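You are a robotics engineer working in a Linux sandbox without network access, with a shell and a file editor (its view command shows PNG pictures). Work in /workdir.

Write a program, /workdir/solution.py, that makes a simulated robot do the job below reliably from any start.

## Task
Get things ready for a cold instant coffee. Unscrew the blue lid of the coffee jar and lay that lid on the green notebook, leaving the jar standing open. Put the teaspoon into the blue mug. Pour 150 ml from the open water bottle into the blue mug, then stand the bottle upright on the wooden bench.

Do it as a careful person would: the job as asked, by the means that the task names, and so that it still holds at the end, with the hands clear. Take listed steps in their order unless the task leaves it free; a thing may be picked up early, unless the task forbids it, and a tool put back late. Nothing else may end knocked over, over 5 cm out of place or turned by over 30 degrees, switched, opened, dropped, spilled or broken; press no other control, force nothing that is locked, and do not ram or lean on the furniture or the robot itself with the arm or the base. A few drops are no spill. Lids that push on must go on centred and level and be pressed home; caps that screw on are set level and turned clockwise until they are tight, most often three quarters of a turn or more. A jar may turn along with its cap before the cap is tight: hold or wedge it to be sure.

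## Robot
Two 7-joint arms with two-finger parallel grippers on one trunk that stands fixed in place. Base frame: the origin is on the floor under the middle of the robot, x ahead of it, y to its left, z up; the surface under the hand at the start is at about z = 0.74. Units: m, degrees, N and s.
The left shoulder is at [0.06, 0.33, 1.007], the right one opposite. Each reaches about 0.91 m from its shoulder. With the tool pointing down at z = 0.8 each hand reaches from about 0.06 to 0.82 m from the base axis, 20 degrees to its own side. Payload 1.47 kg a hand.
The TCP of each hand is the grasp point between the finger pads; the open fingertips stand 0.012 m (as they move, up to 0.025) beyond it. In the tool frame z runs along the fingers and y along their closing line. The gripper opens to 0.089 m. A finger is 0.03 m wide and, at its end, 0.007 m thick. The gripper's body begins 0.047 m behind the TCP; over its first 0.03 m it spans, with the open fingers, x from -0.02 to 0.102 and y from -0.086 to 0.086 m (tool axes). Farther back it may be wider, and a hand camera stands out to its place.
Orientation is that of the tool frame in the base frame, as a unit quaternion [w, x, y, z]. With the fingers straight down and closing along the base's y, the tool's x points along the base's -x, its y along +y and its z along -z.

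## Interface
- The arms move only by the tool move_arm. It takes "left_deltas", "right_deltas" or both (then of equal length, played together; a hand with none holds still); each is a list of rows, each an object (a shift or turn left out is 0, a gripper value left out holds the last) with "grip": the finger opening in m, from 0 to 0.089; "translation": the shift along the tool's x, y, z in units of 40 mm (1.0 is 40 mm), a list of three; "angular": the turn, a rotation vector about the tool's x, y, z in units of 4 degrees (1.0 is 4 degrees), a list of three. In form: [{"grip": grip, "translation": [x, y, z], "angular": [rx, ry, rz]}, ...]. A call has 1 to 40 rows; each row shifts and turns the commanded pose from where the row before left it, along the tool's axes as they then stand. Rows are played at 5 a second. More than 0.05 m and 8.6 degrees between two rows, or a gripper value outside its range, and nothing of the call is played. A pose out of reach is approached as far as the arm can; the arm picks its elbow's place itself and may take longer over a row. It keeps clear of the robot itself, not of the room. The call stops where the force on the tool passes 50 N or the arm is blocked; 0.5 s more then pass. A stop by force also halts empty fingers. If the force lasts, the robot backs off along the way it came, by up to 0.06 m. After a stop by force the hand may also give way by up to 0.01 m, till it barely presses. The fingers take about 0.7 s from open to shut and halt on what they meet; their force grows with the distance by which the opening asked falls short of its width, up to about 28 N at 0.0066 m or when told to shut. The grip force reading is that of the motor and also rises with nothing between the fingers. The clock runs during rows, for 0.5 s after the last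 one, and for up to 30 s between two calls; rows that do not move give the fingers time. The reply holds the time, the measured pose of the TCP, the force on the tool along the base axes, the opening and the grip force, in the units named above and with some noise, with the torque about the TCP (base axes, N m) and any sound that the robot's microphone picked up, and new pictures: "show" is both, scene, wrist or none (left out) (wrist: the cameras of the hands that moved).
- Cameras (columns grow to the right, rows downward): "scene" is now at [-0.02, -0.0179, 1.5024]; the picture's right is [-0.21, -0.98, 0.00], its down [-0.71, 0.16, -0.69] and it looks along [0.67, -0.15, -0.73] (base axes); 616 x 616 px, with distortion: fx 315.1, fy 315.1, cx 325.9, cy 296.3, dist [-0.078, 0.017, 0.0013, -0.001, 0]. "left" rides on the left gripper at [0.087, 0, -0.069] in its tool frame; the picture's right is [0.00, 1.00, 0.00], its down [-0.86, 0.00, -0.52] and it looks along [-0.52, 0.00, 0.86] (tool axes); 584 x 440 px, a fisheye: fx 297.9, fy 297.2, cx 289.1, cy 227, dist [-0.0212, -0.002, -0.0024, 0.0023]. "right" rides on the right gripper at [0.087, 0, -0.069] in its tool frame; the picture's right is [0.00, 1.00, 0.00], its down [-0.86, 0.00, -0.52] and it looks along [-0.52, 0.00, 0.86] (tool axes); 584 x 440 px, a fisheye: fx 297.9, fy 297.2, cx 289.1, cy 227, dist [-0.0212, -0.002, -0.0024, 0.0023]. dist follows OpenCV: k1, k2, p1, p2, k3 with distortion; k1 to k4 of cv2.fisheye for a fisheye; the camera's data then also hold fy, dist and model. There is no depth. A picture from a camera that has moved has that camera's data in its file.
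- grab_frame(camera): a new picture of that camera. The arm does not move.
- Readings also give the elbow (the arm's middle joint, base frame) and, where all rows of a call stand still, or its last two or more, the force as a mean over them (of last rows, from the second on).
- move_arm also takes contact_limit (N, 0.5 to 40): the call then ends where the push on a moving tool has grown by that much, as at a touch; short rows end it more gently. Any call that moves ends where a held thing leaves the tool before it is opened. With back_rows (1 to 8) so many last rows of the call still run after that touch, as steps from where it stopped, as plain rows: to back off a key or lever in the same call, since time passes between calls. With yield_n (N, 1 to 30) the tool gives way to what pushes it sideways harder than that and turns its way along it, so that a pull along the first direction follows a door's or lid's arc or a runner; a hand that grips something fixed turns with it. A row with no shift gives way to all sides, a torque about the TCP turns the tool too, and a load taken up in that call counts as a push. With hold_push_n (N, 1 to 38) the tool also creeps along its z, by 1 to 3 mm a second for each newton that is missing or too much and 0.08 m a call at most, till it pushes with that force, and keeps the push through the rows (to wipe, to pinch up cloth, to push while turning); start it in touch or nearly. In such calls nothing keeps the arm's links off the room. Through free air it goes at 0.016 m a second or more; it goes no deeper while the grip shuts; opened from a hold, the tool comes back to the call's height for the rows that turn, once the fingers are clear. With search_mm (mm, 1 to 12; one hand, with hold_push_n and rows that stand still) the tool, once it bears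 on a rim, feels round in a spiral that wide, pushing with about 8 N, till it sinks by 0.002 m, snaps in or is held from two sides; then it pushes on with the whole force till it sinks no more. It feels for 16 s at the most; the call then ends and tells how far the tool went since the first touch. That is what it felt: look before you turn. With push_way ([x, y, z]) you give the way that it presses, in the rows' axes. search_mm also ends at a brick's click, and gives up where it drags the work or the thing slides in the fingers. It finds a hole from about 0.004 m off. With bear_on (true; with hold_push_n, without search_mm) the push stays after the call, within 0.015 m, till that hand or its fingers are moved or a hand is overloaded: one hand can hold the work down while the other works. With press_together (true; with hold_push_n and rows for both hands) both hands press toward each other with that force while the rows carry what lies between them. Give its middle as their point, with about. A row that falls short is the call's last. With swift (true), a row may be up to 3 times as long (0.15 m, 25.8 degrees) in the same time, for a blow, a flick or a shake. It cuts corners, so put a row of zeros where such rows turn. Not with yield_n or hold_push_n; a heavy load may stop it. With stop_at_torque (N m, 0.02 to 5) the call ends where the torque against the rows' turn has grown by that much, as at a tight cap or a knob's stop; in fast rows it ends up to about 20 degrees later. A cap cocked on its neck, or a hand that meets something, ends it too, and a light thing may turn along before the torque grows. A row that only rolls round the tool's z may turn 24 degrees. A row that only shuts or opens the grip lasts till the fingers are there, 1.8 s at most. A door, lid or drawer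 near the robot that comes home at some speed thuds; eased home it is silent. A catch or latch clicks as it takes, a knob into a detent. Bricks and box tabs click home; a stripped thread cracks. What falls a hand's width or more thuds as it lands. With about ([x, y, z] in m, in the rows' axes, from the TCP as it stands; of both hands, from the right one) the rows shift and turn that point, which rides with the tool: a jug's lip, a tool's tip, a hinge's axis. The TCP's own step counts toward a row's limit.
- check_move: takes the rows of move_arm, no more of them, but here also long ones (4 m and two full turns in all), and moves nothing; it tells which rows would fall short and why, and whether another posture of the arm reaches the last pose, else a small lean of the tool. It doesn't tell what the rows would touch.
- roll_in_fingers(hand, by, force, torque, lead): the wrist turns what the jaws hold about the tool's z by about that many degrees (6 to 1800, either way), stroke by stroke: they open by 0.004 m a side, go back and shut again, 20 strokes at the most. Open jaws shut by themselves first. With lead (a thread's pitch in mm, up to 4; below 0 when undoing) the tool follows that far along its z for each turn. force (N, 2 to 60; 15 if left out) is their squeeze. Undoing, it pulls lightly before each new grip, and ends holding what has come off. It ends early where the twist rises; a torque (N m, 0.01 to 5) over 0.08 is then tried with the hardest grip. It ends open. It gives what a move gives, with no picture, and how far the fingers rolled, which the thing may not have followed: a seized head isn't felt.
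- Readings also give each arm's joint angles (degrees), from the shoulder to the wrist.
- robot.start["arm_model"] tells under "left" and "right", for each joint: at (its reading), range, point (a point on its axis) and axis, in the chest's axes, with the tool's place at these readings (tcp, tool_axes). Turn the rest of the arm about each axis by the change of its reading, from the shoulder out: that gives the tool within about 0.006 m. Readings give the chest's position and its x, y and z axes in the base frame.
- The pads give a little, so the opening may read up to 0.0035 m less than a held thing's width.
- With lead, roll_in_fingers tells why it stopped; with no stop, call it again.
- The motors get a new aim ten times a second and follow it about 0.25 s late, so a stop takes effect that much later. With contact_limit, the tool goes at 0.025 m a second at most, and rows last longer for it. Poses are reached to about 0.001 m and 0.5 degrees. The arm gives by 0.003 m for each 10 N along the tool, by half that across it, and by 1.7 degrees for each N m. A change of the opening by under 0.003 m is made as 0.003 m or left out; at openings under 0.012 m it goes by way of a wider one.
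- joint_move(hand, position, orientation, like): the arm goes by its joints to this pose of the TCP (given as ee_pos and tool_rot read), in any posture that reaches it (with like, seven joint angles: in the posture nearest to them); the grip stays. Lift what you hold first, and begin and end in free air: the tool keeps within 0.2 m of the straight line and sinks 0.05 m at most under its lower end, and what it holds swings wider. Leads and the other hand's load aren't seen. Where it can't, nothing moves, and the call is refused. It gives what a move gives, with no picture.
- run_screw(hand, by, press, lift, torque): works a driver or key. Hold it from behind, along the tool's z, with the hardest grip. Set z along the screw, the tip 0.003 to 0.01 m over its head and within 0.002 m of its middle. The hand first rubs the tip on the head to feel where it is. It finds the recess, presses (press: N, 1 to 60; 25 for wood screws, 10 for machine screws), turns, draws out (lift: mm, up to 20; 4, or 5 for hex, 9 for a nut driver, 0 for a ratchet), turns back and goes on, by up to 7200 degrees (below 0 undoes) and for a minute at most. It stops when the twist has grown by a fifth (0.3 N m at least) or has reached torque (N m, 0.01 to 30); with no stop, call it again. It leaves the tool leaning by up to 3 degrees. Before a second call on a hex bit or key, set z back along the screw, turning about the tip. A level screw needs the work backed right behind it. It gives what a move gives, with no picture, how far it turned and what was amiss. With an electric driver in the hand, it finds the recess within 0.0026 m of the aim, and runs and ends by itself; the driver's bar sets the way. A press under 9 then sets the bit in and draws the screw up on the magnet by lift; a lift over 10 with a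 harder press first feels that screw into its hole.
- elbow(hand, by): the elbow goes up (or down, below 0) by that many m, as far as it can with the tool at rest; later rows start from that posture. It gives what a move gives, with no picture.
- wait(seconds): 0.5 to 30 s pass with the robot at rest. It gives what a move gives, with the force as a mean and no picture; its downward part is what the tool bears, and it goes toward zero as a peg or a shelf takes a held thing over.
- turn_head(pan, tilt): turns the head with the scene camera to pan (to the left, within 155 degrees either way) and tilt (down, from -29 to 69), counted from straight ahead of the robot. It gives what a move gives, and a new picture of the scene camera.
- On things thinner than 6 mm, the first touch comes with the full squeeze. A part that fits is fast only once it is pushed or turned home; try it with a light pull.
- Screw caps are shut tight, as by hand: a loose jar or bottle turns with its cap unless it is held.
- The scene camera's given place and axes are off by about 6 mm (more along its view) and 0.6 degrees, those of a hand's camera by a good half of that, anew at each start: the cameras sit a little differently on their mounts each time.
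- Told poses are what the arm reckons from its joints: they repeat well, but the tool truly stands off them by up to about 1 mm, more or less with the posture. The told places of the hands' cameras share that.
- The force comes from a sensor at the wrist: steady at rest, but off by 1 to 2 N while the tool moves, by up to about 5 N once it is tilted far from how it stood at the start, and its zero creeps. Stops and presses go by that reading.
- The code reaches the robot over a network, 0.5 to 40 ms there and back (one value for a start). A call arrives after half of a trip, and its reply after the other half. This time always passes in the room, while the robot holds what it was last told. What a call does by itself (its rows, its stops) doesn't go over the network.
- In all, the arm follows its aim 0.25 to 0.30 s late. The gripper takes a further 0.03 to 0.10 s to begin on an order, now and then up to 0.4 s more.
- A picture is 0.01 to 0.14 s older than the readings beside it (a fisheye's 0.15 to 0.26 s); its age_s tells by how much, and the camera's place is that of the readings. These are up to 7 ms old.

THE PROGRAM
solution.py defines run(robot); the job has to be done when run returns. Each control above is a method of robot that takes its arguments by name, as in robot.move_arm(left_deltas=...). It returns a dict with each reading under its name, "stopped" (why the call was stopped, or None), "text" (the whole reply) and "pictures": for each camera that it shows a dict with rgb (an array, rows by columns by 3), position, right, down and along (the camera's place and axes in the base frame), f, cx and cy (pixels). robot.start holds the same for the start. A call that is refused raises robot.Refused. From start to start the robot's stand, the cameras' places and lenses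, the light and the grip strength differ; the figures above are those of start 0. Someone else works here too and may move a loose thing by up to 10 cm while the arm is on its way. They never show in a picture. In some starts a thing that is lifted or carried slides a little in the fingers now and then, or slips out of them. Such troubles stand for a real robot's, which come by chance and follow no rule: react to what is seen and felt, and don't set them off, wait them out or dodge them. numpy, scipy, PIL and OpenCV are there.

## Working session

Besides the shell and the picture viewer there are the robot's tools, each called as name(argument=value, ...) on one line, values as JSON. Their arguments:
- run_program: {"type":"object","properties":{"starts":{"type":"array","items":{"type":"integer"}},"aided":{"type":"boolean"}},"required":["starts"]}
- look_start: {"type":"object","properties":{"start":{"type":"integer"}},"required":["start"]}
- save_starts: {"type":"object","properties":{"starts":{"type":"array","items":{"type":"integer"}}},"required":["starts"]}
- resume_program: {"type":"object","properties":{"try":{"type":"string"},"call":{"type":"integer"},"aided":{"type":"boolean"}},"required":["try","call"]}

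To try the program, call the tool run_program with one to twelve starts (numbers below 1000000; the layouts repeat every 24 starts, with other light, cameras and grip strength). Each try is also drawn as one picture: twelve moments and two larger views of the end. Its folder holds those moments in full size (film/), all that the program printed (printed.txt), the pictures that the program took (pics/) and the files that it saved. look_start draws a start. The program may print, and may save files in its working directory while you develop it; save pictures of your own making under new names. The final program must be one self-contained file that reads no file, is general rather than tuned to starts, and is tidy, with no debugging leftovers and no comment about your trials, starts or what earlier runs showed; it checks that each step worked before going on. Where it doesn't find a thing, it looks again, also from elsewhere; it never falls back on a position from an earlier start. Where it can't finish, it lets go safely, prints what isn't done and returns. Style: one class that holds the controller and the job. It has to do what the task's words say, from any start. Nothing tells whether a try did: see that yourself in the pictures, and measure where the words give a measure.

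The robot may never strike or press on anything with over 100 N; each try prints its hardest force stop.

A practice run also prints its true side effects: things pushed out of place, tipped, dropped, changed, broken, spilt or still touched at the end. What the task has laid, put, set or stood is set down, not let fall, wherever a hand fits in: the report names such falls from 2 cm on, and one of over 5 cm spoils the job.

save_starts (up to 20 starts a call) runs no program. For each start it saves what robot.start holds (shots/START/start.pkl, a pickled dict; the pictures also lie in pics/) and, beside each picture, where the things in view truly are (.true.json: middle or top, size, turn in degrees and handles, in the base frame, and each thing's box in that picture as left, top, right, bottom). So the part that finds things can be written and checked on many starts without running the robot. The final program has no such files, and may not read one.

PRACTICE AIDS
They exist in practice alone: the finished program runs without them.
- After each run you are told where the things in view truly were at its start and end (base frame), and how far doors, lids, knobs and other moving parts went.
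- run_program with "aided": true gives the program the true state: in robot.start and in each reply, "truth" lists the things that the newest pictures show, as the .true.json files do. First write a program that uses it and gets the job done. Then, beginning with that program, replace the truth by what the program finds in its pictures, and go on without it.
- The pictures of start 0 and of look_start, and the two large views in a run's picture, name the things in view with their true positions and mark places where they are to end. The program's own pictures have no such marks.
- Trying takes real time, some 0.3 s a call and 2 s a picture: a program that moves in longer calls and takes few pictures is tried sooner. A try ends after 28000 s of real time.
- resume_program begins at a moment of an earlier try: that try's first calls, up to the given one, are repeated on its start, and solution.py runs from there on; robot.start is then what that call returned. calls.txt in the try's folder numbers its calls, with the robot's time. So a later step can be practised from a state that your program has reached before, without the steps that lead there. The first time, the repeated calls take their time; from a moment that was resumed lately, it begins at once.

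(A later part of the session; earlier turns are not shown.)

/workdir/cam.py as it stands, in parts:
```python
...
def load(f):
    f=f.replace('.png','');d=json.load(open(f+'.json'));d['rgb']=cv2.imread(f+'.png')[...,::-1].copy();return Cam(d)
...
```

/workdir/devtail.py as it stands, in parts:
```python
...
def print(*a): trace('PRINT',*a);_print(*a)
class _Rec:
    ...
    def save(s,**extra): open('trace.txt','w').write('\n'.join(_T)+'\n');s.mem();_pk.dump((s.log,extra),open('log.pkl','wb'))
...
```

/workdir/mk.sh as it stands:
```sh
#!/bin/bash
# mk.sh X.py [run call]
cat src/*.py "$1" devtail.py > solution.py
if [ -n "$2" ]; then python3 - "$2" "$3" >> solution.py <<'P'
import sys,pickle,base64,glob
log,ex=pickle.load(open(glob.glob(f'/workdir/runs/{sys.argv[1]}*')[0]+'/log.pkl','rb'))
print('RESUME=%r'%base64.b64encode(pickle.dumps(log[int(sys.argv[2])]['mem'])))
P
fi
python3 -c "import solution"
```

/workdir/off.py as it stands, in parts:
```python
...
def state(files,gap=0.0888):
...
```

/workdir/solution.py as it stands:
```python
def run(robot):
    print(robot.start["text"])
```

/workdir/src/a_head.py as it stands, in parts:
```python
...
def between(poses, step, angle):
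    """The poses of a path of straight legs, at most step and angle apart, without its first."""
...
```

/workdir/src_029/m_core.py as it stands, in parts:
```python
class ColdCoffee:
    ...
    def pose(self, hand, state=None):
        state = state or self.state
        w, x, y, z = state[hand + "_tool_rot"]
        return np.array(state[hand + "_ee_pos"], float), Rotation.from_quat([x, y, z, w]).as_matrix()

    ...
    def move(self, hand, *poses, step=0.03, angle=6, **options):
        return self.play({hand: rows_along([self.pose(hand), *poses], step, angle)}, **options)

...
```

resume_program(try="036_start28816", call=73)

```text
start 28816: the program ran to its end; ended at 181 s after 0 calls; force stops 0; side effects: none; picture: runs/041_start28816/film.png
truly, at the start (base frame, m): coffee jar middle [0.34, 0.02, 0.821], turned -90.0 degrees; teaspoon middle [0.33, 0.2, 0.747], turned -90.0 degrees; mug middle [0.35, -0.168, 0.787], turned -90.0 degrees; water bottle middle [0.54, 0.0, 0.846], turned -90.0 degrees; work bench top [0.735, 0.22, 0.74], turned -90.0 degrees; lid middle [0.34, 0.02, 0.893], turned -90.0 degrees; letter keycap middle [0.521, 0.361, 0.768], turned -90.0 degrees; half-built keyboard middle [0.525, 0.29, 0.75], turned -87.0 degrees; letter keycap middle [0.52, 0.38, 0.768], turned -90.0 degrees; letter keycap middle [0.54, 0.367, 0.768], turned -90.0 degrees; letter keycap middle [0.519, 0.399, 0.768], turned -90.0 degrees; letter keycap middle [0.539, 0.386, 0.768], turned -90.0 degrees; notebook middle [0.58, -0.18, 0.747], turned -90.0 degrees; letter keycap middle [0.538, 0.405, 0.768], turned -90.0 degrees
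truly, at the end (base frame, m): coffee jar middle [0.339, 0.02, 0.821], turned -85.0 degrees; teaspoon middle [0.33, 0.2, 0.747], turned -90.0 degrees; mug middle [0.35, -0.168, 0.787], turned -90.0 degrees; water bottle middle [0.54, 0.0, 0.846], turned -90.0 degrees; work bench top [0.735, 0.22, 0.74], turned -90.0 degrees; letter keycap middle [0.521, 0.361, 0.768], turned -90.0 degrees; letter keycap middle [0.52, 0.38, 0.768], turned -90.0 degrees; half-built keyboard middle [0.525, 0.29, 0.75], turned -87.0 degrees; letter keycap middle [0.54, 0.367, 0.768], turned -90.0 degrees; letter keycap middle [0.519, 0.399, 0.768], turned -90.0 degrees; letter keycap middle [0.539, 0.386, 0.768], turned -90.0 degrees; lid middle [0.578, -0.184, 0.767], turned -78.0 degrees; letter keycap middle [0.538, 0.405, 0.768], turned -90.0 degrees; notebook middle [0.58, -0.18, 0.747], turned -90.0 degrees; red key switch middle [0.638, 0.269, 0.749], turned -118.0 degrees; red key switch middle [0.642, 0.235, 0.749], turned -96.0 degrees
truly, parts that move: channel down button slides from 0 (shut) to 2 (open) mm: -0 at the start, -0 to -0 on the way, -0 at the end; volume down button slides from 0 (shut) to 2 (open) mm: -0 at the start, -0 to -0 on the way, -0 at the end; channel up button slides from 0 (shut) to 2 (open) mm: -0 at the start, -0 to -0 on the way, -0 at the end; volume up button slides from 0 (shut) to 2 (open) mm: -0 at the start, -0 to -0 on the way, -0 at the end; spray bottle trigger turns from 0 (shut) to 20 (open) degrees: -0 at the start, -0 to -0 on the way, -0 at the end
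time: 181.4
left_ee_pos: [0.3701, 0.2599, 1.0804]
left_tool_rot: [0.0, -0.001, 1.0, 0.0]
left_ft_force: [0.1, 0.1, 0.0]
left_mean force: [0.23, 0.08, -0.13]
left_ft_torque: [-0.01, 0.01, -0.02]
left_finger_gap: 0.0883
left_grip_force: 0.0
left_joint angles: [15.0, -31.2, -1.6, 127.0, -0.9, 84.2, -166.2]
left_elbow: [-0.0429, 0.359, 1.2849]
right_ee_pos: [0.3706, -0.2601, 1.0805]
right_tool_rot: [-0.002, 0.002, 1.0, 0.0]
right_ft_force: [0.1, 0.0, -0.3]
right_mean force: [0.13, -0.03, -0.17]
right_ft_torque: [0.01, 0.02, 0.0]
right_finger_gap: 0.0816
right_grip_force: 0.1
right_joint angles: [2.9, -31.2, 7.1, 126.7, 3.7, 84.5, -171.2]
right_elbow: [-0.0469, -0.329, 1.285]
left joints allow a turn about the tool's z of: [10.0, -360.0]
right joints allow a turn about the tool's z of: [360.0, -10.0]
chest position: [-0.0001, -0.0, 1.0069]
chest axes: [[1.0, 0.0, 0.0], [0.0, 1.0, 0.0], [0.0, 0.0, 1.0]]
head pan, tilt: [-10.9, 57.1]
```

resume_program(try="036_start28816", call=83)

```text
start 28816: the program ran to its end; ended at 201 s after 0 calls; force stops 0; side effects: none; picture: runs/042_start28816/film.png
truly, at the start (base frame, m): coffee jar middle [0.34, 0.02, 0.821], turned -90.0 degrees; teaspoon middle [0.33, 0.2, 0.747], turned -90.0 degrees; mug middle [0.35, -0.168, 0.787], turned -90.0 degrees; water bottle middle [0.54, 0.0, 0.846], turned -90.0 degrees; work bench top [0.735, 0.22, 0.74], turned -90.0 degrees; lid middle [0.34, 0.02, 0.893], turned -90.0 degrees; letter keycap middle [0.521, 0.361, 0.768], turned -90.0 degrees; half-built keyboard middle [0.525, 0.29, 0.75], turned -87.0 degrees; letter keycap middle [0.52, 0.38, 0.768], turned -90.0 degrees; letter keycap middle [0.54, 0.367, 0.768], turned -90.0 degrees; letter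 keycap middle [0.519, 0.399, 0.768], turned -90.0 degrees; letter keycap middle [0.539, 0.386, 0.768], turned -90.0 degrees; notebook middle [0.58, -0.18, 0.747], turned -90.0 degrees; letter keycap middle [0.538, 0.405, 0.768], turned -90.0 degrees
truly, at the end (base frame, m): coffee jar middle [0.339, 0.02, 0.821], turned -85.0 degrees; teaspoon middle [0.383, 0.26, 0.747], turned -93.0 degrees; mug middle [0.35, -0.168, 0.787], turned -90.0 degrees; water bottle middle [0.54, 0.0, 0.846], turned -90.0 degrees; work bench top [0.735, 0.22, 0.74], turned -90.0 degrees; half-built keyboard middle [0.525, 0.29, 0.75], turned -87.0 degrees; letter keycap middle [0.521, 0.361, 0.768], turned -90.0 degrees; letter keycap middle [0.52, 0.38, 0.768], turned -90.0 degrees; letter keycap middle [0.54, 0.367, 0.768], turned -90.0 degrees; letter keycap middle [0.519, 0.399, 0.768], turned -90.0 degrees; letter keycap middle [0.539, 0.386, 0.768], turned -90.0 degrees; letter keycap middle [0.538, 0.405, 0.768], turned -90.0 degrees; red key switch middle [0.638, 0.269, 0.749], turned -118.0 degrees; red key switch middle [0.642, 0.235, 0.749], turned -96.0 degrees; red key switch middle [0.648, 0.203, 0.749], turned -85.0 degrees; letter keycap middle [0.634, 0.343, 0.749], turned -78.0 degrees
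time: 201.3
left_ee_pos: [0.3289, 0.2239, 0.8859]
left_tool_rot: [0.269, 0.657, -0.65, 0.273]
left_ft_force: [0.1, -0.2, -0.3]
left_ft_torque: [-0.05, 0.02, 0.05]
left_finger_gap: 0.0336
left_grip_force: 0.0
left_joint angles: [5.5, -26.2, -14.0, 163.2, 47.0, 58.6, -127.4]
left_elbow: [-0.0219, 0.351, 1.2919]
right_ee_pos: [0.3706, -0.2601, 1.0805]
right_tool_rot: [-0.002, 0.002, 1.0, 0.0]
right_ft_force: [-0.1, 0.1, -0.3]
right_ft_torque: [0.0, 0.0, 0.01]
right_finger_gap: 0.0816
right_grip_force: 0.0
right_joint angles: [3.0, -31.2, 7.1, 126.7, 3.7, 84.5, -171.1]
right_elbow: [-0.0469, -0.329, 1.2849]
left joints allow a turn about the tool's z of: [50.0, -310.0]
chest position: [-0.0001, -0.0, 1.0069]
chest axes: [[1.0, 0.0, 0.0], [0.0, 1.0, 0.0], [0.0, 0.0, 1.0]]
head pan, tilt: [-10.9, 57.1]
```

```bash
cd /workdir; python3 - <<'E'
from PIL import Image
ims=[Image.open(f'runs/036_start28816/pics/{n}_left.png') for n in ('095','098','100','108')]
W=Image.new('RGB',(1168,880))
for i,m in enumerate(ims): W.paste(m,(584*(i%2),440*(i//2)))
W.save('v/a.png')
E
cat runs/036_start28816/pics/100_left.json
```

```text
{"position": [0.3294, 0.2115, 0.9235], "right": [-0.9999, -0.0154, -0.0016], "down": [-0.0145, 0.9707, -0.2399], "along": [0.0053, -0.2398, -0.9708], "f": 297.9, "cx": 289.1, "cy": 227.0, "fy": 297.2, "dist": [-0.0212, -0.002, -0.0024, 0.0023], "model": "fisheye", "age_s": 0.158}
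```

View /workdir/v/a.png

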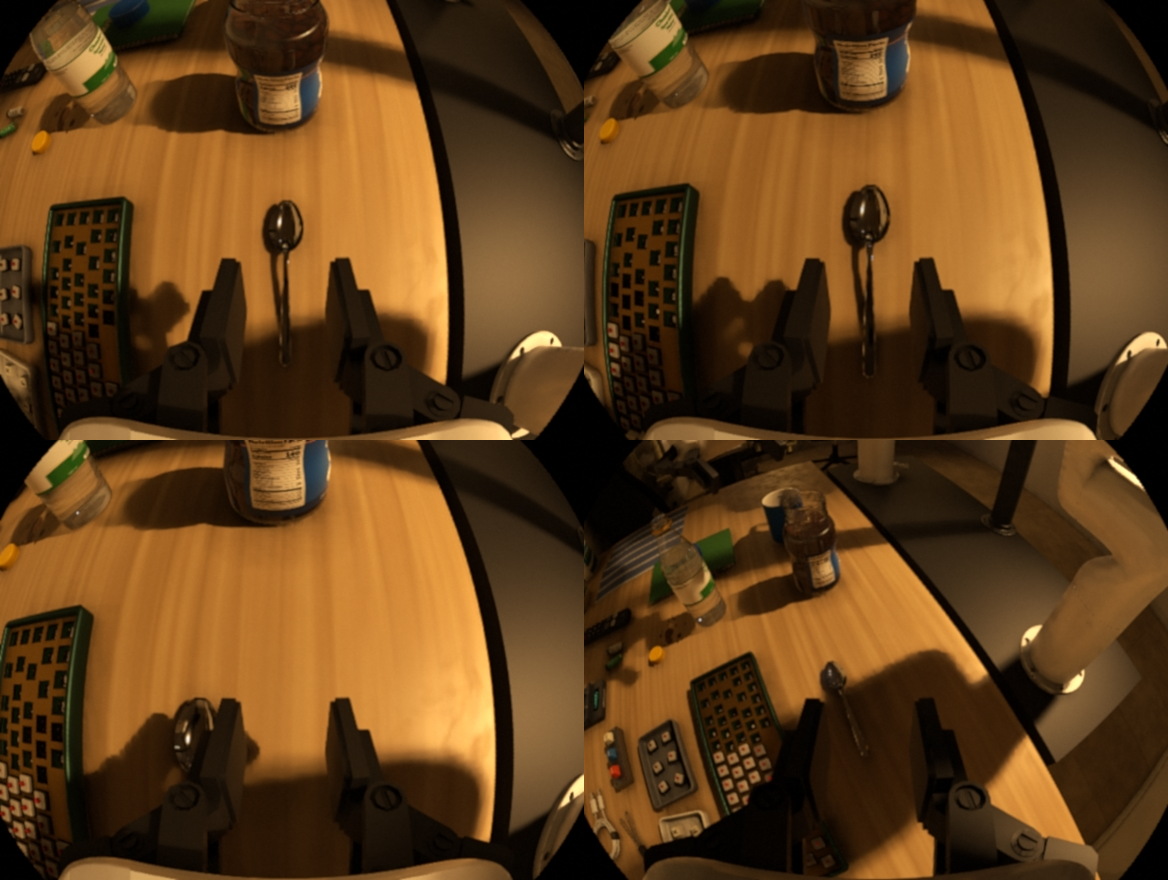

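```bash
cd /workdir; cat > x11.py <<'E'

class Dev(ColdCoffee):
    def go(s):
        x,y,z,w=-0.491,0.723,-0.269,-0.405
        goal=(np.array([0.3987,0.3648,0.9833]),Rotation.from_quat([x,y,z,w]).as_matrix())
        start=s.pose('left')
        s.move('left',*between([start,goal],0.03,6),step=0.031,angle=6.5,contact_limit=12)
        print(s.state['stopped'],s.state['text'][-200:])
        s.move('left',start,contact_limit=12)
        print(s.state['stopped'],s.state['text'][-100:])
        for p in between([start,goal],0.03,6):
            s.move('left',p,contact_limit=12)
            st=s.state
            print(st['left_ee_pos'],st['left_ft_force'],st['left_joint angles'],st['stopped'],st['text'][-40:].split('\n')[-1])
E
./mk.sh x11.py
```

```text
(no output)
```

resume_program(try="036_start28816", call=83)

```text
start 28816: the program ran to its end; ended at 228 s after 9 calls; force stops 0; side effects: none; picture: runs/043_start28816/film.png
truly, at the start (base frame, m): coffee jar middle [0.34, 0.02, 0.821], turned -90.0 degrees; teaspoon middle [0.33, 0.2, 0.747], turned -90.0 degrees; mug middle [0.35, -0.168, 0.787], turned -90.0 degrees; water bottle middle [0.54, 0.0, 0.846], turned -90.0 degrees; work bench top [0.735, 0.22, 0.74], turned -90.0 degrees; lid middle [0.34, 0.02, 0.893], turned -90.0 degrees; letter keycap middle [0.521, 0.361, 0.768], turned -90.0 degrees; half-built keyboard middle [0.525, 0.29, 0.75], turned -87.0 degrees; letter keycap middle [0.52, 0.38, 0.768], turned -90.0 degrees; letter keycap middle [0.54, 0.367, 0.768], turned -90.0 degrees; letter keycap middle [0.519, 0.399, 0.768], turned -90.0 degrees; letter keycap middle [0.539, 0.386, 0.768], turned -90.0 degrees; notebook middle [0.58, -0.18, 0.747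], turned -90.0 degrees; letter keycap middle [0.538, 0.405, 0.768], turned -90.0 degrees
truly, at the end (base frame, m): coffee jar middle [0.339, 0.02, 0.821], turned -85.0 degrees; teaspoon middle [0.383, 0.26, 0.747], turned -93.0 degrees; mug middle [0.35, -0.168, 0.787], turned -90.0 degrees; water bottle middle [0.54, 0.0, 0.846], turned -90.0 degrees; work bench top [0.735, 0.22, 0.74], turned -90.0 degrees; switch stem middle [0.486, 0.309, 0.761], slid to -0.0 (shut 0.0, open 0.003); letter keycap middle [0.52, 0.38, 0.768], turned -90.0 degrees; letter keycap middle [0.521, 0.361, 0.768], turned -90.0 degrees; switch stem middle [0.504, 0.332, 0.761], slid to -0.0 (shut 0.0, open 0.003); letter keycap middle [0.519, 0.399, 0.768], turned -90.0 degrees; switch stem middle [0.505, 0.313, 0.761], slid to -0.0 (shut 0.0, open 0.003); switch stem middle [0.522, 0.342, 0.761], slid to -0.0 (shut 0.0, open 0.003); switch stem middle [0.506, 0.294, 0.761], slid to -0.0 (shut 0.0, open 0.003); letter keycap middle [0.54, 0.367, 0.768], turned -90.0 degrees; letter keycap middle [0.539, 0.386, 0.768], turned -90.0 degrees; switch stem middle [0.523, 0.323, 0.761], slid to -0.0 (shut 0.0, open 0.003)
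truly, parts that move: alt key socket slides from 0 (shut) to 0 (open) mm: -0 at the start, -0 to -0 on the way, -0 at the end; fn key socket slides from 0 (shut) to 0 (open) mm: -0 at the start, -0 to -0 on the way, -0 at the end; ctrl key socket slides from 0 (shut) to 0 (open) mm: -0 at the start, -0 to -0 on the way, -0 at the end; switch stem slides from 0 (shut) to 3 (open) mm: -0 at the start, -0 to -0 on the way, -0 at the end; left key socket slides from 0 (shut) to 0 (open) mm: -0 at the start, -0 to -0 on the way, -0 at the end; down key socket slides from 0 (shut) to 0 (open) mm: -0 at the start, -0 to -0 on the way, -0 at the end; dot key socket slides from 0 (shut) to 0 (open) mm: -0 at the start, -0 to -0 on the way, -0 at the end; slash key socket slides from 0 (shut) to 0 (open) mm: -0 at the start, -0 to -0 on the way, -0 at the end
None t joints allow a turn about the tool's z of: [20.0, -360.0]
chest position: [-0.0002, -0.0, 1.0069]
chest axes: [[1.0, 0.0, 0.0001], [0.0, 1.0, 0.0], [-0.0001, 0.0, 1.0]]
head pan, tilt: [-10.9, 57.1]
None chest axes: [[1.0, 0.0, -0.0002], [0.0, 1.0, 0.0], [0.0002, 0.0, 1.0]]
head pan, tilt: [-10.9, 57.1]
[0.339, 0.2444, 0.9001] [-0.2, -0.1, -0.3] [4.0, -21.8, -17.9, 157.1, 42.8, 65.7, -130.4] None head pan, tilt: [-10.9, 57.1]
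[0.3487, 0.264, 0.9136] [0.0, -0.2, -0.1] [3.3, -17.3, -21.3, 151.0, 40.2, 72.4, -133.7] None head pan, tilt: [-10.9, 57.1]
[0.3591, 0.2848, 0.9274] [-0.1, -0.2, -0.2] [2.8, -12.2, -24.3, 144.2, 38.3, 79.5, -137.0] None head pan, tilt: [-10.9, 57.1]
[0.3691, 0.3038, 0.9421] [-0.2, 0.1, 0.1] [2.3, -7.2, -26.4, 137.1, 36.9, 86.6, -140.0] None head pan, tilt: [-10.9, 57.1]
[0.3784, 0.325, 0.9554] [-0.1, 0.0, -0.1] [1.2, -1.9, -28.2, 130.1, 36.1, 93.7, -143.2] None head pan, tilt: [-10.9, 57.1]
[0.3885, 0.344, 0.969] [-0.2, -0.1, -0.1] [-0.1, 4.3, -29.1, 121.8, 35.5, 101.6, -147.0] None head pan, tilt: [-10.9, 57.1]
[0.3988, 0.3653, 0.983] [-0.2, 0.1, -0.6] [-2.3, 9.7, -29.7, 114.2, 35.2, 108.4, -150.2] None head pan, tilt: [-10.9, 57.1]
```

```bash
cd /workdir; tail -12 runs/043_start28816/calls.txt; cat > solution.py <<'E'
def run(robot):
    print(robot.start["text"][-200:]); print({k:v for k,v in robot.start.items() if k not in ('pictures','arm_model','text')})
E
```

```text
81 196.4 s move_arm
82 197.3 s move_arm
83 201.3 s move_arm
84 209.3 s move_arm
85 217.2 s move_arm
86 218.8 s move_arm
87 220.4 s move_arm
88 222.0 s move_arm
89 223.6 s move_arm
90 225.2 s move_arm
91 226.8 s move_arm
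92 228.4 s move_arm
```

resume_program(try="036_start28816", call=85)

```text
start 28816: the program ran to its end; ended at 209 s after 0 calls; force stops 0; side effects: none; picture: runs/044_start28816/film.png
truly, at the start (base frame, m): coffee jar middle [0.34, 0.02, 0.821], turned -90.0 degrees; teaspoon middle [0.33, 0.2, 0.747], turned -90.0 degrees; mug middle [0.35, -0.168, 0.787], turned -90.0 degrees; water bottle middle [0.54, 0.0, 0.846], turned -90.0 degrees; work bench top [0.735, 0.22, 0.74], turned -90.0 degrees; lid middle [0.34, 0.02, 0.893], turned -90.0 degrees; letter keycap middle [0.521, 0.361, 0.768], turned -90.0 degrees; half-built keyboard middle [0.525, 0.29, 0.75], turned -87.0 degrees; letter keycap middle [0.52, 0.38, 0.768], turned -90.0 degrees; letter keycap middle [0.54, 0.367, 0.768], turned -90.0 degrees; letter keycap middle [0.519, 0.399, 0.768], turned -90.0 degrees; letter keycap middle [0.539, 0.386, 0.768], turned -90.0 degrees; notebook middle [0.58, -0.18, 0.747], turned -90.0 degrees; letter keycap middle [0.538, 0.405, 0.768], turned -90.0 degrees
truly, at the end (base frame, m): coffee jar middle [0.339, 0.02, 0.821], turned -85.0 degrees; teaspoon middle [0.383, 0.26, 0.747], turned -93.0 degrees; mug middle [0.35, -0.168, 0.787], turned -90.0 degrees; water bottle middle [0.54, 0.0, 0.846], turned -90.0 degrees; work bench top [0.735, 0.22, 0.74], turned -90.0 degrees; switch stem middle [0.486, 0.309, 0.761], slid to -0.0 (shut 0.0, open 0.003); letter keycap middle [0.52, 0.38, 0.768], turned -90.0 degrees; letter keycap middle [0.521, 0.361, 0.768], turned -90.0 degrees; letter keycap middle [0.519, 0.399, 0.768], turned -90.0 degrees; switch stem middle [0.505, 0.313, 0.761], slid to -0.0 (shut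 0.0, open 0.003); switch stem middle [0.506, 0.294, 0.761], slid to -0.0 (shut 0.0, open 0.003); letter keycap middle [0.54, 0.367, 0.768], turned -90.0 degrees; letter keycap middle [0.539, 0.386, 0.768], turned -90.0 degrees; switch stem middle [0.523, 0.323, 0.761], slid to -0.0 (shut 0.0, open 0.003); letter keycap middle [0.538, 0.405, 0.768], turned -90.0 degrees; switch stem middle [0.524, 0.304, 0.761], slid to -0.0 (shut 0.0, open 0.003)
truly, parts that move: switch stem slides from 0 (shut) to 3 (open) mm: -0 at the start, -0 to -0 on the way, -0 at the end
ool's z of: [20.0, -360.0]
chest position: [0.0, -0.0, 1.0069]
chest axes: [[1.0, 0.0, -0.0001], [0.0, 1.0, 0.0], [0.0001, 0.0, 1.0]]
head pan, tilt: [-10.9, 57.1]
stops so far: 1, the hardest at 50 N
{'stopped': None, 'time': 209.2, 'left_ee_pos': [0.3987, 0.3648, 0.9833], 'left_tool_rot': [-0.405, -0.491, 0.723, -0.269], 'left_ft_force': [-0.1, -0.4, -0.7], 'left_ft_torque': [-0.12, 0.02, 0.07], 'left_finger_gap': 0.0336, 'left_grip_force': 0.0, 'left_joint angles': [-2.2, 9.7, -29.7, 114.1, 35.1, 108.5, -150.2], 'left_elbow': [0.1531, 0.36, 1.2879], 'right_ee_pos': [0.3706, -0.2597, 1.0811], 'right_tool_rot': [-0.003, 0.004, 1.0, 0.002], 'right_ft_force': [0.3, 0.1, -0.2], 'right_ft_torque': [-0.02, 0.04, 0.0], 'right_finger_gap': 0.0811, 'right_grip_force': 0.0, 'right_joint angles': [3.4, -31.1, 6.7, 126.5, 3.7, 84.6, -170.8], 'right_elbow': [-0.0469, -0.33, 1.2849], "left joints allow a turn about the tool's z of": [20.0, -360.0], 'chest position': [0.0, -0.0, 1.0069], 'chest axes': [[1.0, 0.0, -0.0001], [0.0, 1.0, 0.0], [0.0001, 0.0, 1.0]], 'head pan, tilt': [-10.9, 57.1], 'stops so far': '1, the hardest at 50 N'}
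```

```bash
cd /workdir; python3 - <<'E'
import json,glob
seen={}
for f in glob.glob('shots/*/pics/*.true.json')+glob.glob('shots/*/*.true.json'):
    d=json.load(open(f))
    L=d if isinstance(d,list) else d.get('things',d)
    for t in L:
        n=t.get('name')
        p=t.get('middle') or t.get('top')
        s=t.get('size')
        if p and s and p[2]+s[2]/2>0.85: seen.setdefault(n,set()).add((tuple(round(x,2) for x in p),tuple(round(x,2) for x in s)))
for n,v in seen.items(): print(n,sorted(v)[:4])
E
ls shots/0 shots/0/pics | head -20
```

```text
shots/0:
pics
start.pkl

shots/0/pics:
000_left.json
000_left.png
000_left.true.json
000_right.json
000_right.png
000_right.true.json
000_scene.json
000_scene.png
000_scene.true.jsonTraceback (most recent call last):
  File "<stdin>", line 10, in <module>
IndexError: list index out of range
```

```bash
cd /workdir; python3 - <<'E'
import json,glob
seen={}
for f in glob.glob('shots/*/pics/*.true.json'):
    d=json.load(open(f))
    L=d if isinstance(d,list) else d.get('things',d)
    for t in L:
        n=t.get('name')
        p=t.get('middle') or t.get('top')
        s=t.get('size')
        if p and s and (p[2]+s[-1]/2>0.83): seen.setdefault(n,set()).add((tuple(round(x,2) for x in p),tuple(round(x,2) for x in s)))
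for n,v in seen.items(): print(n,sorted(v)[:3])
E
python3 - <<'E'
from PIL import Image
a=Image.open('/workdir/runs/039_start28816/film.png');print(a.size)
a.crop((0,600,1280,1000)).save('/workdir/v/a.png')
E
```

```text
work bench [((0.73, 0.17, 0.74), (1.54, 0.59)), ((0.73, 0.22, 0.74), (1.54, 0.59)), ((0.73, 0.27, 0.74), (1.54, 0.59))]
(1280, 1000)
```

View /workdir/v/a.png

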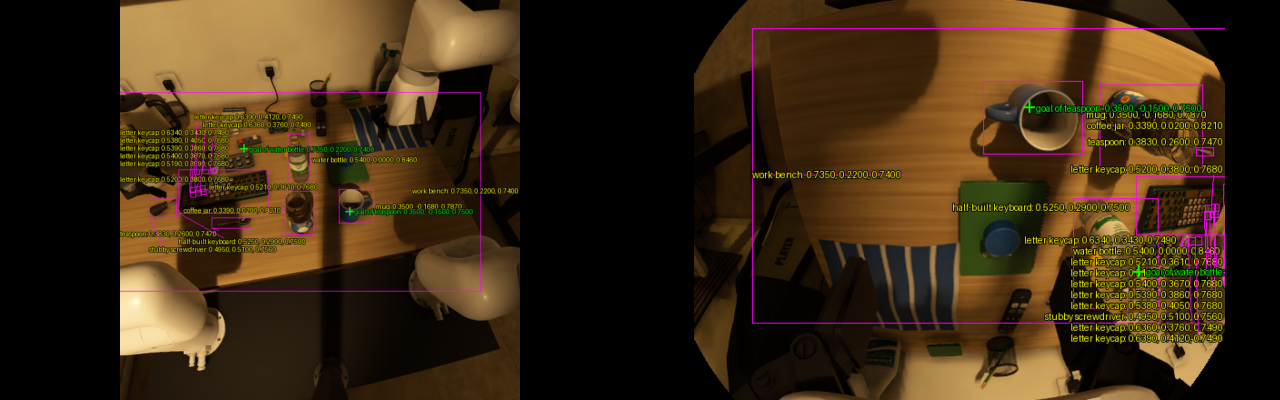

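```bash
cd /workdir; cat src/b_find.py; ls runs/036_start7217/pics | grep png | sed -n 30,90p | tr '\n' ' '
```

```text
# ---------------------------------------------------------------- what the things look like
# A cue function takes a view, an array of supposed places and the width of its probes. It gives,
# for each place, a row of marks up to 1 that tell how well the picture bears that place out.

LID_RADIUS, LID_HEIGHT, JAR_TOP = 0.033, 0.026, 0.906
MUG_RADIUS, MUG_TOP = 0.039, 0.835
BOTTLE_RADIUS, BOTTLE_TOP = 0.032, 0.953
NOTEBOOK_TOP = 0.753
SPOON_BOWL, SPOON_TIP = 0.066, 0.088
NEAR, FAR, SIDES = np.arange(-75, 76, 15), np.arange(105, 256, 15), np.array([[-90], [90]])


def around(view, places, radius, z, degrees):
    """Layers on circles about upright axes; 0 degrees faces the camera and 90 is on the outline."""
    radius, z, angle = (a.ravel() for a in np.broadcast_arrays(radius, z, np.radians(degrees)))
    offset = (view.place[:2] - places[:, :2]) @ [[1], [1j]]
    skew = np.minimum(radius / np.abs(offset), 0.9)
    spoke = (np.cos(angle) + skew + 1j * np.sqrt(1 - skew ** 2) * np.sin(angle)) / (1 + skew * np.cos(angle))
    spoke = radius * spoke * offset / np.abs(offset)
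    return sample(view, lifted(places[:, None, :2] + np.stack([spoke.real, spoke.imag], -1), z))


def contrast(view, places, radius, z, degrees, out, up):
    """Layers just within a circular edge, less those just beyond it."""
    return (around(view, places, radius - out, z - up, degrees)
            - around(view, places, radius + out, z + up, degrees))


def lid_cues(view, places, width, top=JAR_TOP):
    edges = [contrast(view, places, LID_RADIUS, top, FAR if view.place[2] > top else NEAR, width, width),
             contrast(view, places, LID_RADIUS, top - np.array([0.005, 0.012, 0.02]), SIDES, 1.4 * width, 0),
             contrast(view, places, LID_RADIUS, top - LID_HEIGHT, NEAR, width, -width)]
    fill = around(view, places, np.array([[0.008], [0.022]]), top - 0.008, np.arange(0, 360, 45))
    return [np.tanh(np.hstack(edges)[..., TINT] / 0.8), ramp(fill[..., TINT], -0.5, -0.1)]


def mug_cues(view, places, width):
    outline = [contrast(view, places, MUG_RADIUS + 0.0005, MUG_TOP, FAR, width, width),
               contrast(view, places, MUG_RADIUS + 0.0005, np.array([0.78, 0.795, 0.81, 0.825]), SIDES, 1.4 * width, 0)]
    rim = contrast(view, places, MUG_RADIUS - 0.003, MUG_TOP, NEAR, width, -width)
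    wall = around(view, places, MUG_RADIUS, np.array([[0.785], [0.81]]), NEAR[2:-2])
    mouth = around(view, places, 0.025, MUG_TOP, np.arange(0, 360, 45))
    return [np.tanh(np.hstack(outline)[..., TINT] / 0.35), np.tanh(-rim[..., TINT] / 0.5),
            ramp(wall[..., TINT], -1.0, -0.6), ramp(mouth[..., TINT], -0.1, -0.5)]


def bottle_cues(view, places, width):
    play = (-0.0025, 0, 0.0025)
    ring = np.min([around(view, places, 0.0155, 0.9385 + up, NEAR) for up in play], 0)
    beside = [around(view, places, 0.0155 + 3 * width, 0.9385, SIDES), around(view, places, 0.017, 0.927, NEAR[3:-3])]
    orange = np.hstack([ramp(ring[..., TINT], -1.3, -1.7), ramp(np.hstack(beside)[..., TINT], -1.7, -1.3)])
    hem = np.max([contrast(view, places, BOTTLE_RADIUS, 0.8005 + up, NEAR, width, -width) for up in play], 0)
    sides = contrast(view, places, BOTTLE_RADIUS, np.array([0.81, 0.82, 0.83, 0.84]), SIDES, 1.4 * width, 0)
    label = around(view, places, BOTTLE_RADIUS, np.array([[0.826], [0.84]]), NEAR[1:-1:2])
    return [2 * orange - 1, np.tanh(hem[..., GREEN] / 0.15),
            np.tanh(np.abs(sides[..., GREEN]) / 0.1 + np.abs(sides[..., LIGHT]) / 0.4),
            ramp(label[..., TINT], -1.35, -0.95) * ramp(label[..., TINT], -0.2, -0.45)]


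def flat(view, places, along, across, z):
    """Layers at points fixed to a flat thing, whose place has an azimuth as its third number."""
    along, across, z = (a.ravel() for a in np.broadcast_arrays(along, across, z))
    spoke = (along + 1j * across) * np.exp(1j * np.radians(places[:, 2:]))
    return sample(view, lifted(places[:, None, :2] + np.stack([spoke.real, spoke.imag], -1), z))


def notebook_cues(view, places, width):
    def green(along, across):
        layers = flat(view, places, along, across, NOTEBOOK_TOP)
        return ramp(layers[..., GREEN], -0.15, 0.1) * ramp(layers[..., TINT], -0.1, -0.35)

    angles = np.radians(np.arange(0, 360, 10))
    along, across = np.cos(angles), np.sin(angles)
    border = np.maximum(np.abs(along), np.abs(across))
    inner, outer = (green((0.105 + grown) * along / border, (0.074 + grown) * across / border)
                    for grown in (-0.002 - 2 * width, 0.002 + 2 * width))
    return [green(0.06 * along, 0.06 * across), inner - outer]


def greyness(layers):
    """How much greyer a spot is than the bench's wood, which is the browner the deeper a shadow it lies in."""
    return layers[..., TINT] - 0.36 * layers[..., LIGHT] + 2.92


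def spoon_cues(view, places, width):
    """A spoon's place is the point where its handle is pinched and the azimuth from there to its bowl."""
    def probe(along, across, z):
        return flat(view, places, SPOON_BOWL + along, across, z)

    def outline(inner, outer, beside):
        """The probes run out along one side and back along the other; both sides have bare wood beside them."""
        foreign = ramp(np.abs(greyness(beside)), 0.2, 0.35)
        edge = np.tanh(np.abs(inner - outer)[..., LIGHT] / 0.25) + 0.5 * inner[..., EDGE]
        return edge / 1.5 - np.maximum(beside[..., EDGE], np.fmax(foreign, foreign[:, ::-1]))

    angles = np.radians(np.arange(-150, 151, 20))
    bowl = [probe((0.022 + grown) * np.cos(angles), (0.0148 + grown) * np.sin(angles), 0.751)
            for grown in (-width, width, 0.016)]
    along, side = -0.036 - 0.078 * np.abs(np.linspace(-1, 1, 20)), np.repeat([-1, 1], 10)
    z = np.interp(along, [-0.118, -0.022], [0.743, 0.754])
    half = np.interp(along, [-0.118, -0.022], [0.0045, 0.003])
    handle = [probe(along, side * (half + grown), z) for grown in (-width, width, 0.016)]
    hollow = probe(0.017 * np.cos(angles), 0.011 * np.sin(angles), 0.75)
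    steel = ramp(greyness(hollow), 0.1, 0.3) * (0.6 + 0.4 * ramp((hollow - bowl[2])[..., TINT], -0.1, 0.1))
    steel -= ramp(hollow[..., GREEN], -0.15, 0.0) + ramp(greyness(bowl[2]), 0.2, 0.35)
    greyer = np.tanh((handle[0] - handle[2])[..., TINT] / 0.15)
    return [outline(*bowl), steel, outline(*handle) + 0.35 * greyer]


def rate(cues, views, places, width):
    """Mark of each place: the weakest kind of cue counts most, and what is out of sight counts little."""
    kinds = [np.hstack(kind) for kind in zip(*(cues(view, places, width) for view in views))]
    marks = [np.nansum(kind, 1) / np.maximum(np.isfinite(kind).sum(1), 0.5 * kind.shape[1]) for kind in kinds]
    return 0.65 * np.mean(marks, 0) + 0.35 * np.min(marks, 0)


def best_place(cues, views, places):
    """The best of the supposed places, refined, and its mark."""
    marks = rate(cues, views, places, 0.003)
    size = places.shape[1]
    offsets = np.array(list(itertools.product(range(-2, 3), repeat=size))) * [1, 1, 700][:size]
    for kept, spacing, width in ((16, 0.0017, 0.002), (4, 0.0008, 0.0013), (1, 0.0004, 0.0013)):
        places = (places[np.argsort(-marks)[:kept], None] + spacing * offsets).reshape(-1, size)
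        marks = rate(cues, views, places, width)
    place = np.average(places, 0, np.exp((marks - marks.max()) / 0.01))
    return place, rate(cues, views, place[None], 0.002)[0]


def locate(cues, views, middle, reach):
    """Searches the square of that reach about a point for a thing; gives its place and mark."""
    ahead = {spoon_cues: SPOON_BOWL, notebook_cues: 0}.get(cues)
    if ahead:
        middle = middle[:2] + ahead * heading(middle[2])[:2]
    xs, ys = (np.arange(max(c - reach, low), min(c + reach, high), 0.005)
              for c, low, high in zip(middle, (0.21, -0.48), (0.78, 0.5)))
    places = grid(xs, ys).reshape(-1, 2)
    if ahead is not None:
        # A flat thing is sought by its round part first, and only then in all directions.
        marks = rate(lambda *args: cues(*args)[:-1], views, lifted(places - [ahead, 0], 0.0), 0.003)
        spots = places[np.argsort(-marks)[:300]]
        places = np.vstack([lifted(spots - ahead * heading(azimuth)[:2], azimuth) for azimuth in range(-180, 180, 4)])
    return best_place(cues, views, places)


def handle_azimuth(views, mug):
    """Where the mug's handle points: its blue bow lies in a plane through the mug's axis."""
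    azimuths = np.arange(-180, 180, 5)
    bow = np.array([[0.052, 0.818], [0.062, 0.815], [0.069, 0.807], [0.072, 0.795], [0.069, 0.783], [0.06, 0.773]])
    points = np.array([[at(mug, z) + r * heading(azimuth) for r, z in bow] for azimuth in azimuths])
    blue = np.hstack([ramp(sample(view, points)[..., TINT], -1.0, -0.3) for view in views])
    marks = blue - np.maximum(np.roll(blue, 4, 0), np.roll(blue, -4, 0))
    return azimuths[np.argmax(np.nansum(marks, 1) / (np.isfinite(marks).sum(1) + 3))]


def stem_azimuth(view, mug, about):
    """Where a spoon's handle leans over the mug's rim, and its mark: it shows as a thin streak."""
    leans = np.array(list(itertools.product(about + np.arange(-36, 37, 1.5), (0.45, 0.55, 0.65), (-0.25, 0, 0.25))))
    rise = np.linspace(-0.016, 0.028, 16)
    spoke = (0.0355 + (leans[:, 1:2] + 1j * leans[:, 2:]) * rise) * np.exp(1j * np.radians(leans[:, :1]))
    points = lifted(mug + np.stack([spoke.real, spoke.imag], -1), MUG_TOP + rise)
    aside = np.cross(points - view.place, points[:, -1:] - points[:, :1])
    aside *= 0.005 / np.linalg.norm(aside, axis=-1, keepdims=True)
    left, middle, right = (sample(view, points + side * aside)[..., LIGHT] for side in (-1, 0, 1))
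    darker = np.minimum(left, right) - middle
    marks = np.nan_to_num(ramp(darker, 0.05, 0.25)).mean(1)
    return leans[marks.argmax(), 0], marks.max()


def clutter(views):
    """Middles of the 1 cm cells of the bench where edges crowd in all pictures: low things lie there."""
    points = lifted(grid(np.arange(0.22, 0.78, 0.002), np.arange(-0.5, 0.6, 0.002)), BENCH + 0.015)
    crowding = []
    for view in views:
        light = np.log(np.exp(sample(view, points)[..., LIGHT]) + 25)
        edges = np.hypot(*np.gradient(light)) > 0.06
        crowding.append(np.where(np.isfinite(light), cv2.blur(1.0 * edges, (17, 17)), np.nan))
    crowding = np.array(crowding)[:, 2::5, 2::5]
    crowded = (crowding > 0.3).sum(0) > 0.6 * np.isfinite(crowding).sum(0) + 0.5
    crowded = cv2.morphologyEx(crowded.astype(np.uint8), cv2.MORPH_OPEN, np.ones((3, 3)))
    return points[2::5, 2::5][crowded > 0][:, :2]


CUES = {"jar": lid_cues, "mug": mug_cues, "bottle": bottle_cues, "notebook": notebook_cues, "spoon": spoon_cues}
# Upright cylinders that enclose each thing: x and y from its place, radius and top.
SHAPES = {"jar": [(0, 0, 0.041, 0.885), (0, 0, 0.034, JAR_TOP)],
          "mug": [(0, 0, 0.04, MUG_TOP)],
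          "bottle": [(0, 0, 0.033, 0.89), (0, 0, 0.024, 0.92), (0, 0, 0.016, BOTTLE_TOP)],
          "notebook": [(0, 0, 0.13, NOTEBOOK_TOP)],
          "spoon": [(0, 0, 0.03, 0.755)],
          "lid": [(0, 0, 0.034, NOTEBOOK_TOP + LID_HEIGHT)]}

094_left.png 094_right.png 100_left.png 102_left.png 105_left.png 107_left.png 127_left.png 127_right.png 133_left.png 133_right.png 144_left.png 153_left.png 163_left.png 163_right.png 168_left.png 168_right.png 182_left.png 182_right.png 193_left.png 205_left.png 214_left.png 214_right.png 220_left.png 220_right.png 234_left.png 234_right.png 244_left.png 244_right.png 249_left.png 249_right.png 260_left.png 269_left.png 286_left.png 286_right.png 292_left.png 292_right.png 305_left.png 305_right.png 316_left.png 324_left.png 334_left.png 334_right.png 339_left.png 339_right.png 353_left.png 353_right.png 363_left.png 363_right.png 368_left.png 368_right.png 379_left.png 387_left.png 405_left.png 405_right.png 410_left.png 410_right.png 423_left.png 423_right.png 434_left.png 437_left.png 448_left.png 
```

```bash
cd /workdir; python3 - <<'E'
from PIL import Image
ims=[Image.open(f'runs/036_start7217/pics/{n}.png') for n in ('127_left','127_right','133_left','133_right','144_left','153_left')]
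W=Image.new('RGB',(584*3,880))
for i,m in enumerate(ims): W.paste(m,(584*(i%3),440*(i//3)))
W.save('v/a.png')
E
cat off.py
```

```text
# offline helpers: rebuild states from saved pictures
import json,glob,pickle,cv2,numpy as np,importlib.util,sys,types,os
from scipy.spatial.transform import Rotation
np.set_printoptions(precision=4,suppress=True,linewidth=180)
def module(parts=None):
    m=types.ModuleType('s');src=''.join(open(f).read() for f in sorted(glob.glob('/workdir/src/*.py')))
    exec(compile(src,'src','exec'),m.__dict__);return m
CT=np.array([[0,1,0],[-0.8557,0,-0.5175],[-0.5175,0,0.8557]])
def pic(f):
    f=f.replace('.png','');d=json.load(open(f+'.json'));d['rgb']=cv2.imread(f+'.png')[...,::-1].copy();return d
def state(files,gap=0.0888):
    st={'pictures':{}}
    for h,y in(('left',2),('right',-2)):
        st[h+'_ee_pos']=[0,y,3];st[h+'_tool_rot']=[1,0,0,0];st[h+'_finger_gap']=gap
    for f in files:
        h='left' if 'left' in os.path.basename(f) else 'right';d=pic(f);st['pictures'][h]=d
        M=np.array([d['right'],d['down'],d['along']]);R=Rotation.from_matrix(M.T@CT)
        st[h+'_ee_pos']=np.array(d['position'])-R.apply([0.087,0,-0.069]);x,y,z,w=R.as_quat();st[h+'_tool_rot']=[w,x,y,z]
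    return st
def show(v,g=0.6):return (255*np.clip(np.nan_to_num(v.rgb,nan=0)/255,0,1)**g).astype(np.uint8)[...,::-1].copy()
def replay(run,S):
    """returns controller with the run's calibration and the list of states that have pictures"""
    log,ex=pickle.load(open(f'{run}/log.pkl','rb'))
    files={h:sorted(glob.glob(f'{run}/pics/*_{h}.png')) for h in('left','right')};k={'left':0,'right':0};out=[]
    for st in log:
        for h in('left','right'):
            if h in st['pictures']:
                while np.abs(np.array(json.load(open(files[h][k[h]][:-3]+'json'))['position'])-st['pictures'][h]['position']).max()>2e-4:k[h]+=1
                st['pictures'][h]['rgb']=cv2.imread(files[h][k[h]])[...,::-1].copy();st['pictures'][h]['file']=files[h][k[h]];k[h]+=1
        if st['pictures']:out.append(st)
    c=S.ColdCoffee(types.SimpleNamespace(start=log[0]));c.mount=ex['mount'];c.gains=ex['gains'];c.log=log;c.extra=ex.get('extra')
    return c,out
def sideview(S,v,rgb,ax,z0=0.73,z1=0.965,w=0.05,res=0.00025,gam=0.55,prof=None):
    d=np.array([ax[0]-v.place[0],ax[1]-v.place[1],0]);d/=np.linalg.norm(d);r=np.array([d[1],-d[0],0])
    u=np.arange(-w,w,res);z=np.arange(z1,z0,-res)
    X=np.array([ax[0],ax[1],0])+u[None,:,None]*r+z[:,None,None]*np.array([0,0,1])
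    im=(255*(cv2.remap(rgb,S.project(v,X),None,cv2.INTER_CUBIC)/255.)**gam).astype(np.uint8)[...,::-1].copy()
    for zz in np.arange(np.ceil(z0*100)/100,z1,0.01):
        y=int(round((z1-zz)/res));cv2.putText(im,'%.2f'%zz,(2,y+4),0,0.35,(0,255,255),1)
        for uu in np.arange(-0.04,0.041,0.01): cv2.circle(im,(int(round((uu+w)/res)),y),1,(0,0,255),-1)
    return im
def unroll(S,v,rgb,ax,rad,z0,z1,res=0.00025,span=80,gam=0.55,far=False):
    a0=np.arctan2(v.place[1]-ax[1],v.place[0]-ax[0])+(np.pi if far else 0)
    a=a0+np.radians(np.linspace(-span,span,300));z=np.arange(z1,z0,-res);r=rad(z) if callable(rad) else rad+0*z
    X=np.stack(np.broadcast_arrays(ax[0]+r[:,None]*np.cos(a),ax[1]+r[:,None]*np.sin(a),z[:,None]),-1)
    im=(255*(cv2.remap(rgb,S.project(v,X),None,cv2.INTER_CUBIC)/255.)**gam).astype(np.uint8)[...,::-1].copy()
    for zz in np.arange(np.ceil(z0*100)/100,z1,0.01):
        y=int(round((z1-zz)/res));cv2.putText(im,'%.2f'%zz,(2,y+4),0,0.35,(0,255,255),1)
        for x in(75,150,225):cv2.circle(im,(x,y),1,(0,0,255),-1)
    return im
def topview(S,v,rgb,ctr,z,w=0.05,res=0.00025,gam=0.5,circles=()):
    u=np.arange(w,-w,-res);X=S.lifted(S.grid(u,u)+ctr,z)
    im=(255*(cv2.remap(rgb,S.project(v,X),None,cv2.INTER_CUBIC)/255.)**gam).astype(np.uint8)[...,::-1].copy()
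    for r in circles:
        for a in np.radians(np.arange(0,360,15)):cv2.circle(im,(int(round((w+r*np.cos(a))/res)),int(round((w+r*np.sin(a))/res))),1,(0,0,255),-1)
    return im
def rebuild(run,S,gaps=(0.02,0.064)):
    import re
    ns=sorted({os.path.basename(f)[:3] for f in glob.glob(f'{run}/pics/*.png')})
    sts=[]
    for n in ns:
        st=state([f for f in glob.glob(f'{run}/pics/{n}_*.png') if 'scene' not in f]);st['n']=int(n);sts.append(st)
    c=S.ColdCoffee(types.SimpleNamespace(start=sts[0]))
    views=[c.view(h,s) for s in sts[:4] for h in S.HANDS]
    c.gains={h:S.white_balance([v for v in views if v.hand==h]) for h in S.HANDS};c.mount=S.mount_errors(views)
    for st in sts[-19:]:st['left_finger_gap'],st['right_finger_gap']=gaps
    return c,sts
def plot(curves,w=420,h=300,title='',yl=None,marks=()):
    im=np.full((h,w,3),255,np.uint8);x0=min(c[0].min() for c in curves);x1=max(c[0].max() for c in curves)
    y0,y1=yl or (min(np.nanmin(c[1]) for c in curves),max(np.nanmax(c[1]) for c in curves))
    f=lambda x,y:np.stack([(x-x0)/(x1-x0)*(w-1),(y1-y)/(y1-y0)*(h-20)+10],-1)
    for x in np.arange(np.ceil(x0*100)/100,x1,0.01):
        p=int(f(x,0)[0]);cv2.line(im,(p,0),(p,h),(220,220,220));cv2.putText(im,'%.2f'%x,(p-12,h-2),0,0.33,(0,0,0))
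    cv2.line(im,(0,int(f(x0,0)[1])),(w,int(f(x0,0)[1])),(180,180,180))
    for k,(x,y) in enumerate(curves):
        ok=np.isfinite(y);cv2.polylines(im,[(f(x[ok],y[ok])*8).astype(np.int32)],False,[(255,0,0),(0,150,0),(0,0,255),(0,0,0),(200,0,200),(0,160,200)][k%6],1,cv2.LINE_AA,3)
    cv2.putText(im,'%s %.2f..%.2f'%(title,y0,y1),(4,12),0,0.4,(0,0,0));cv2.rectangle(im,(0,0),(w-1,h-1),(0,0,0));return im
```

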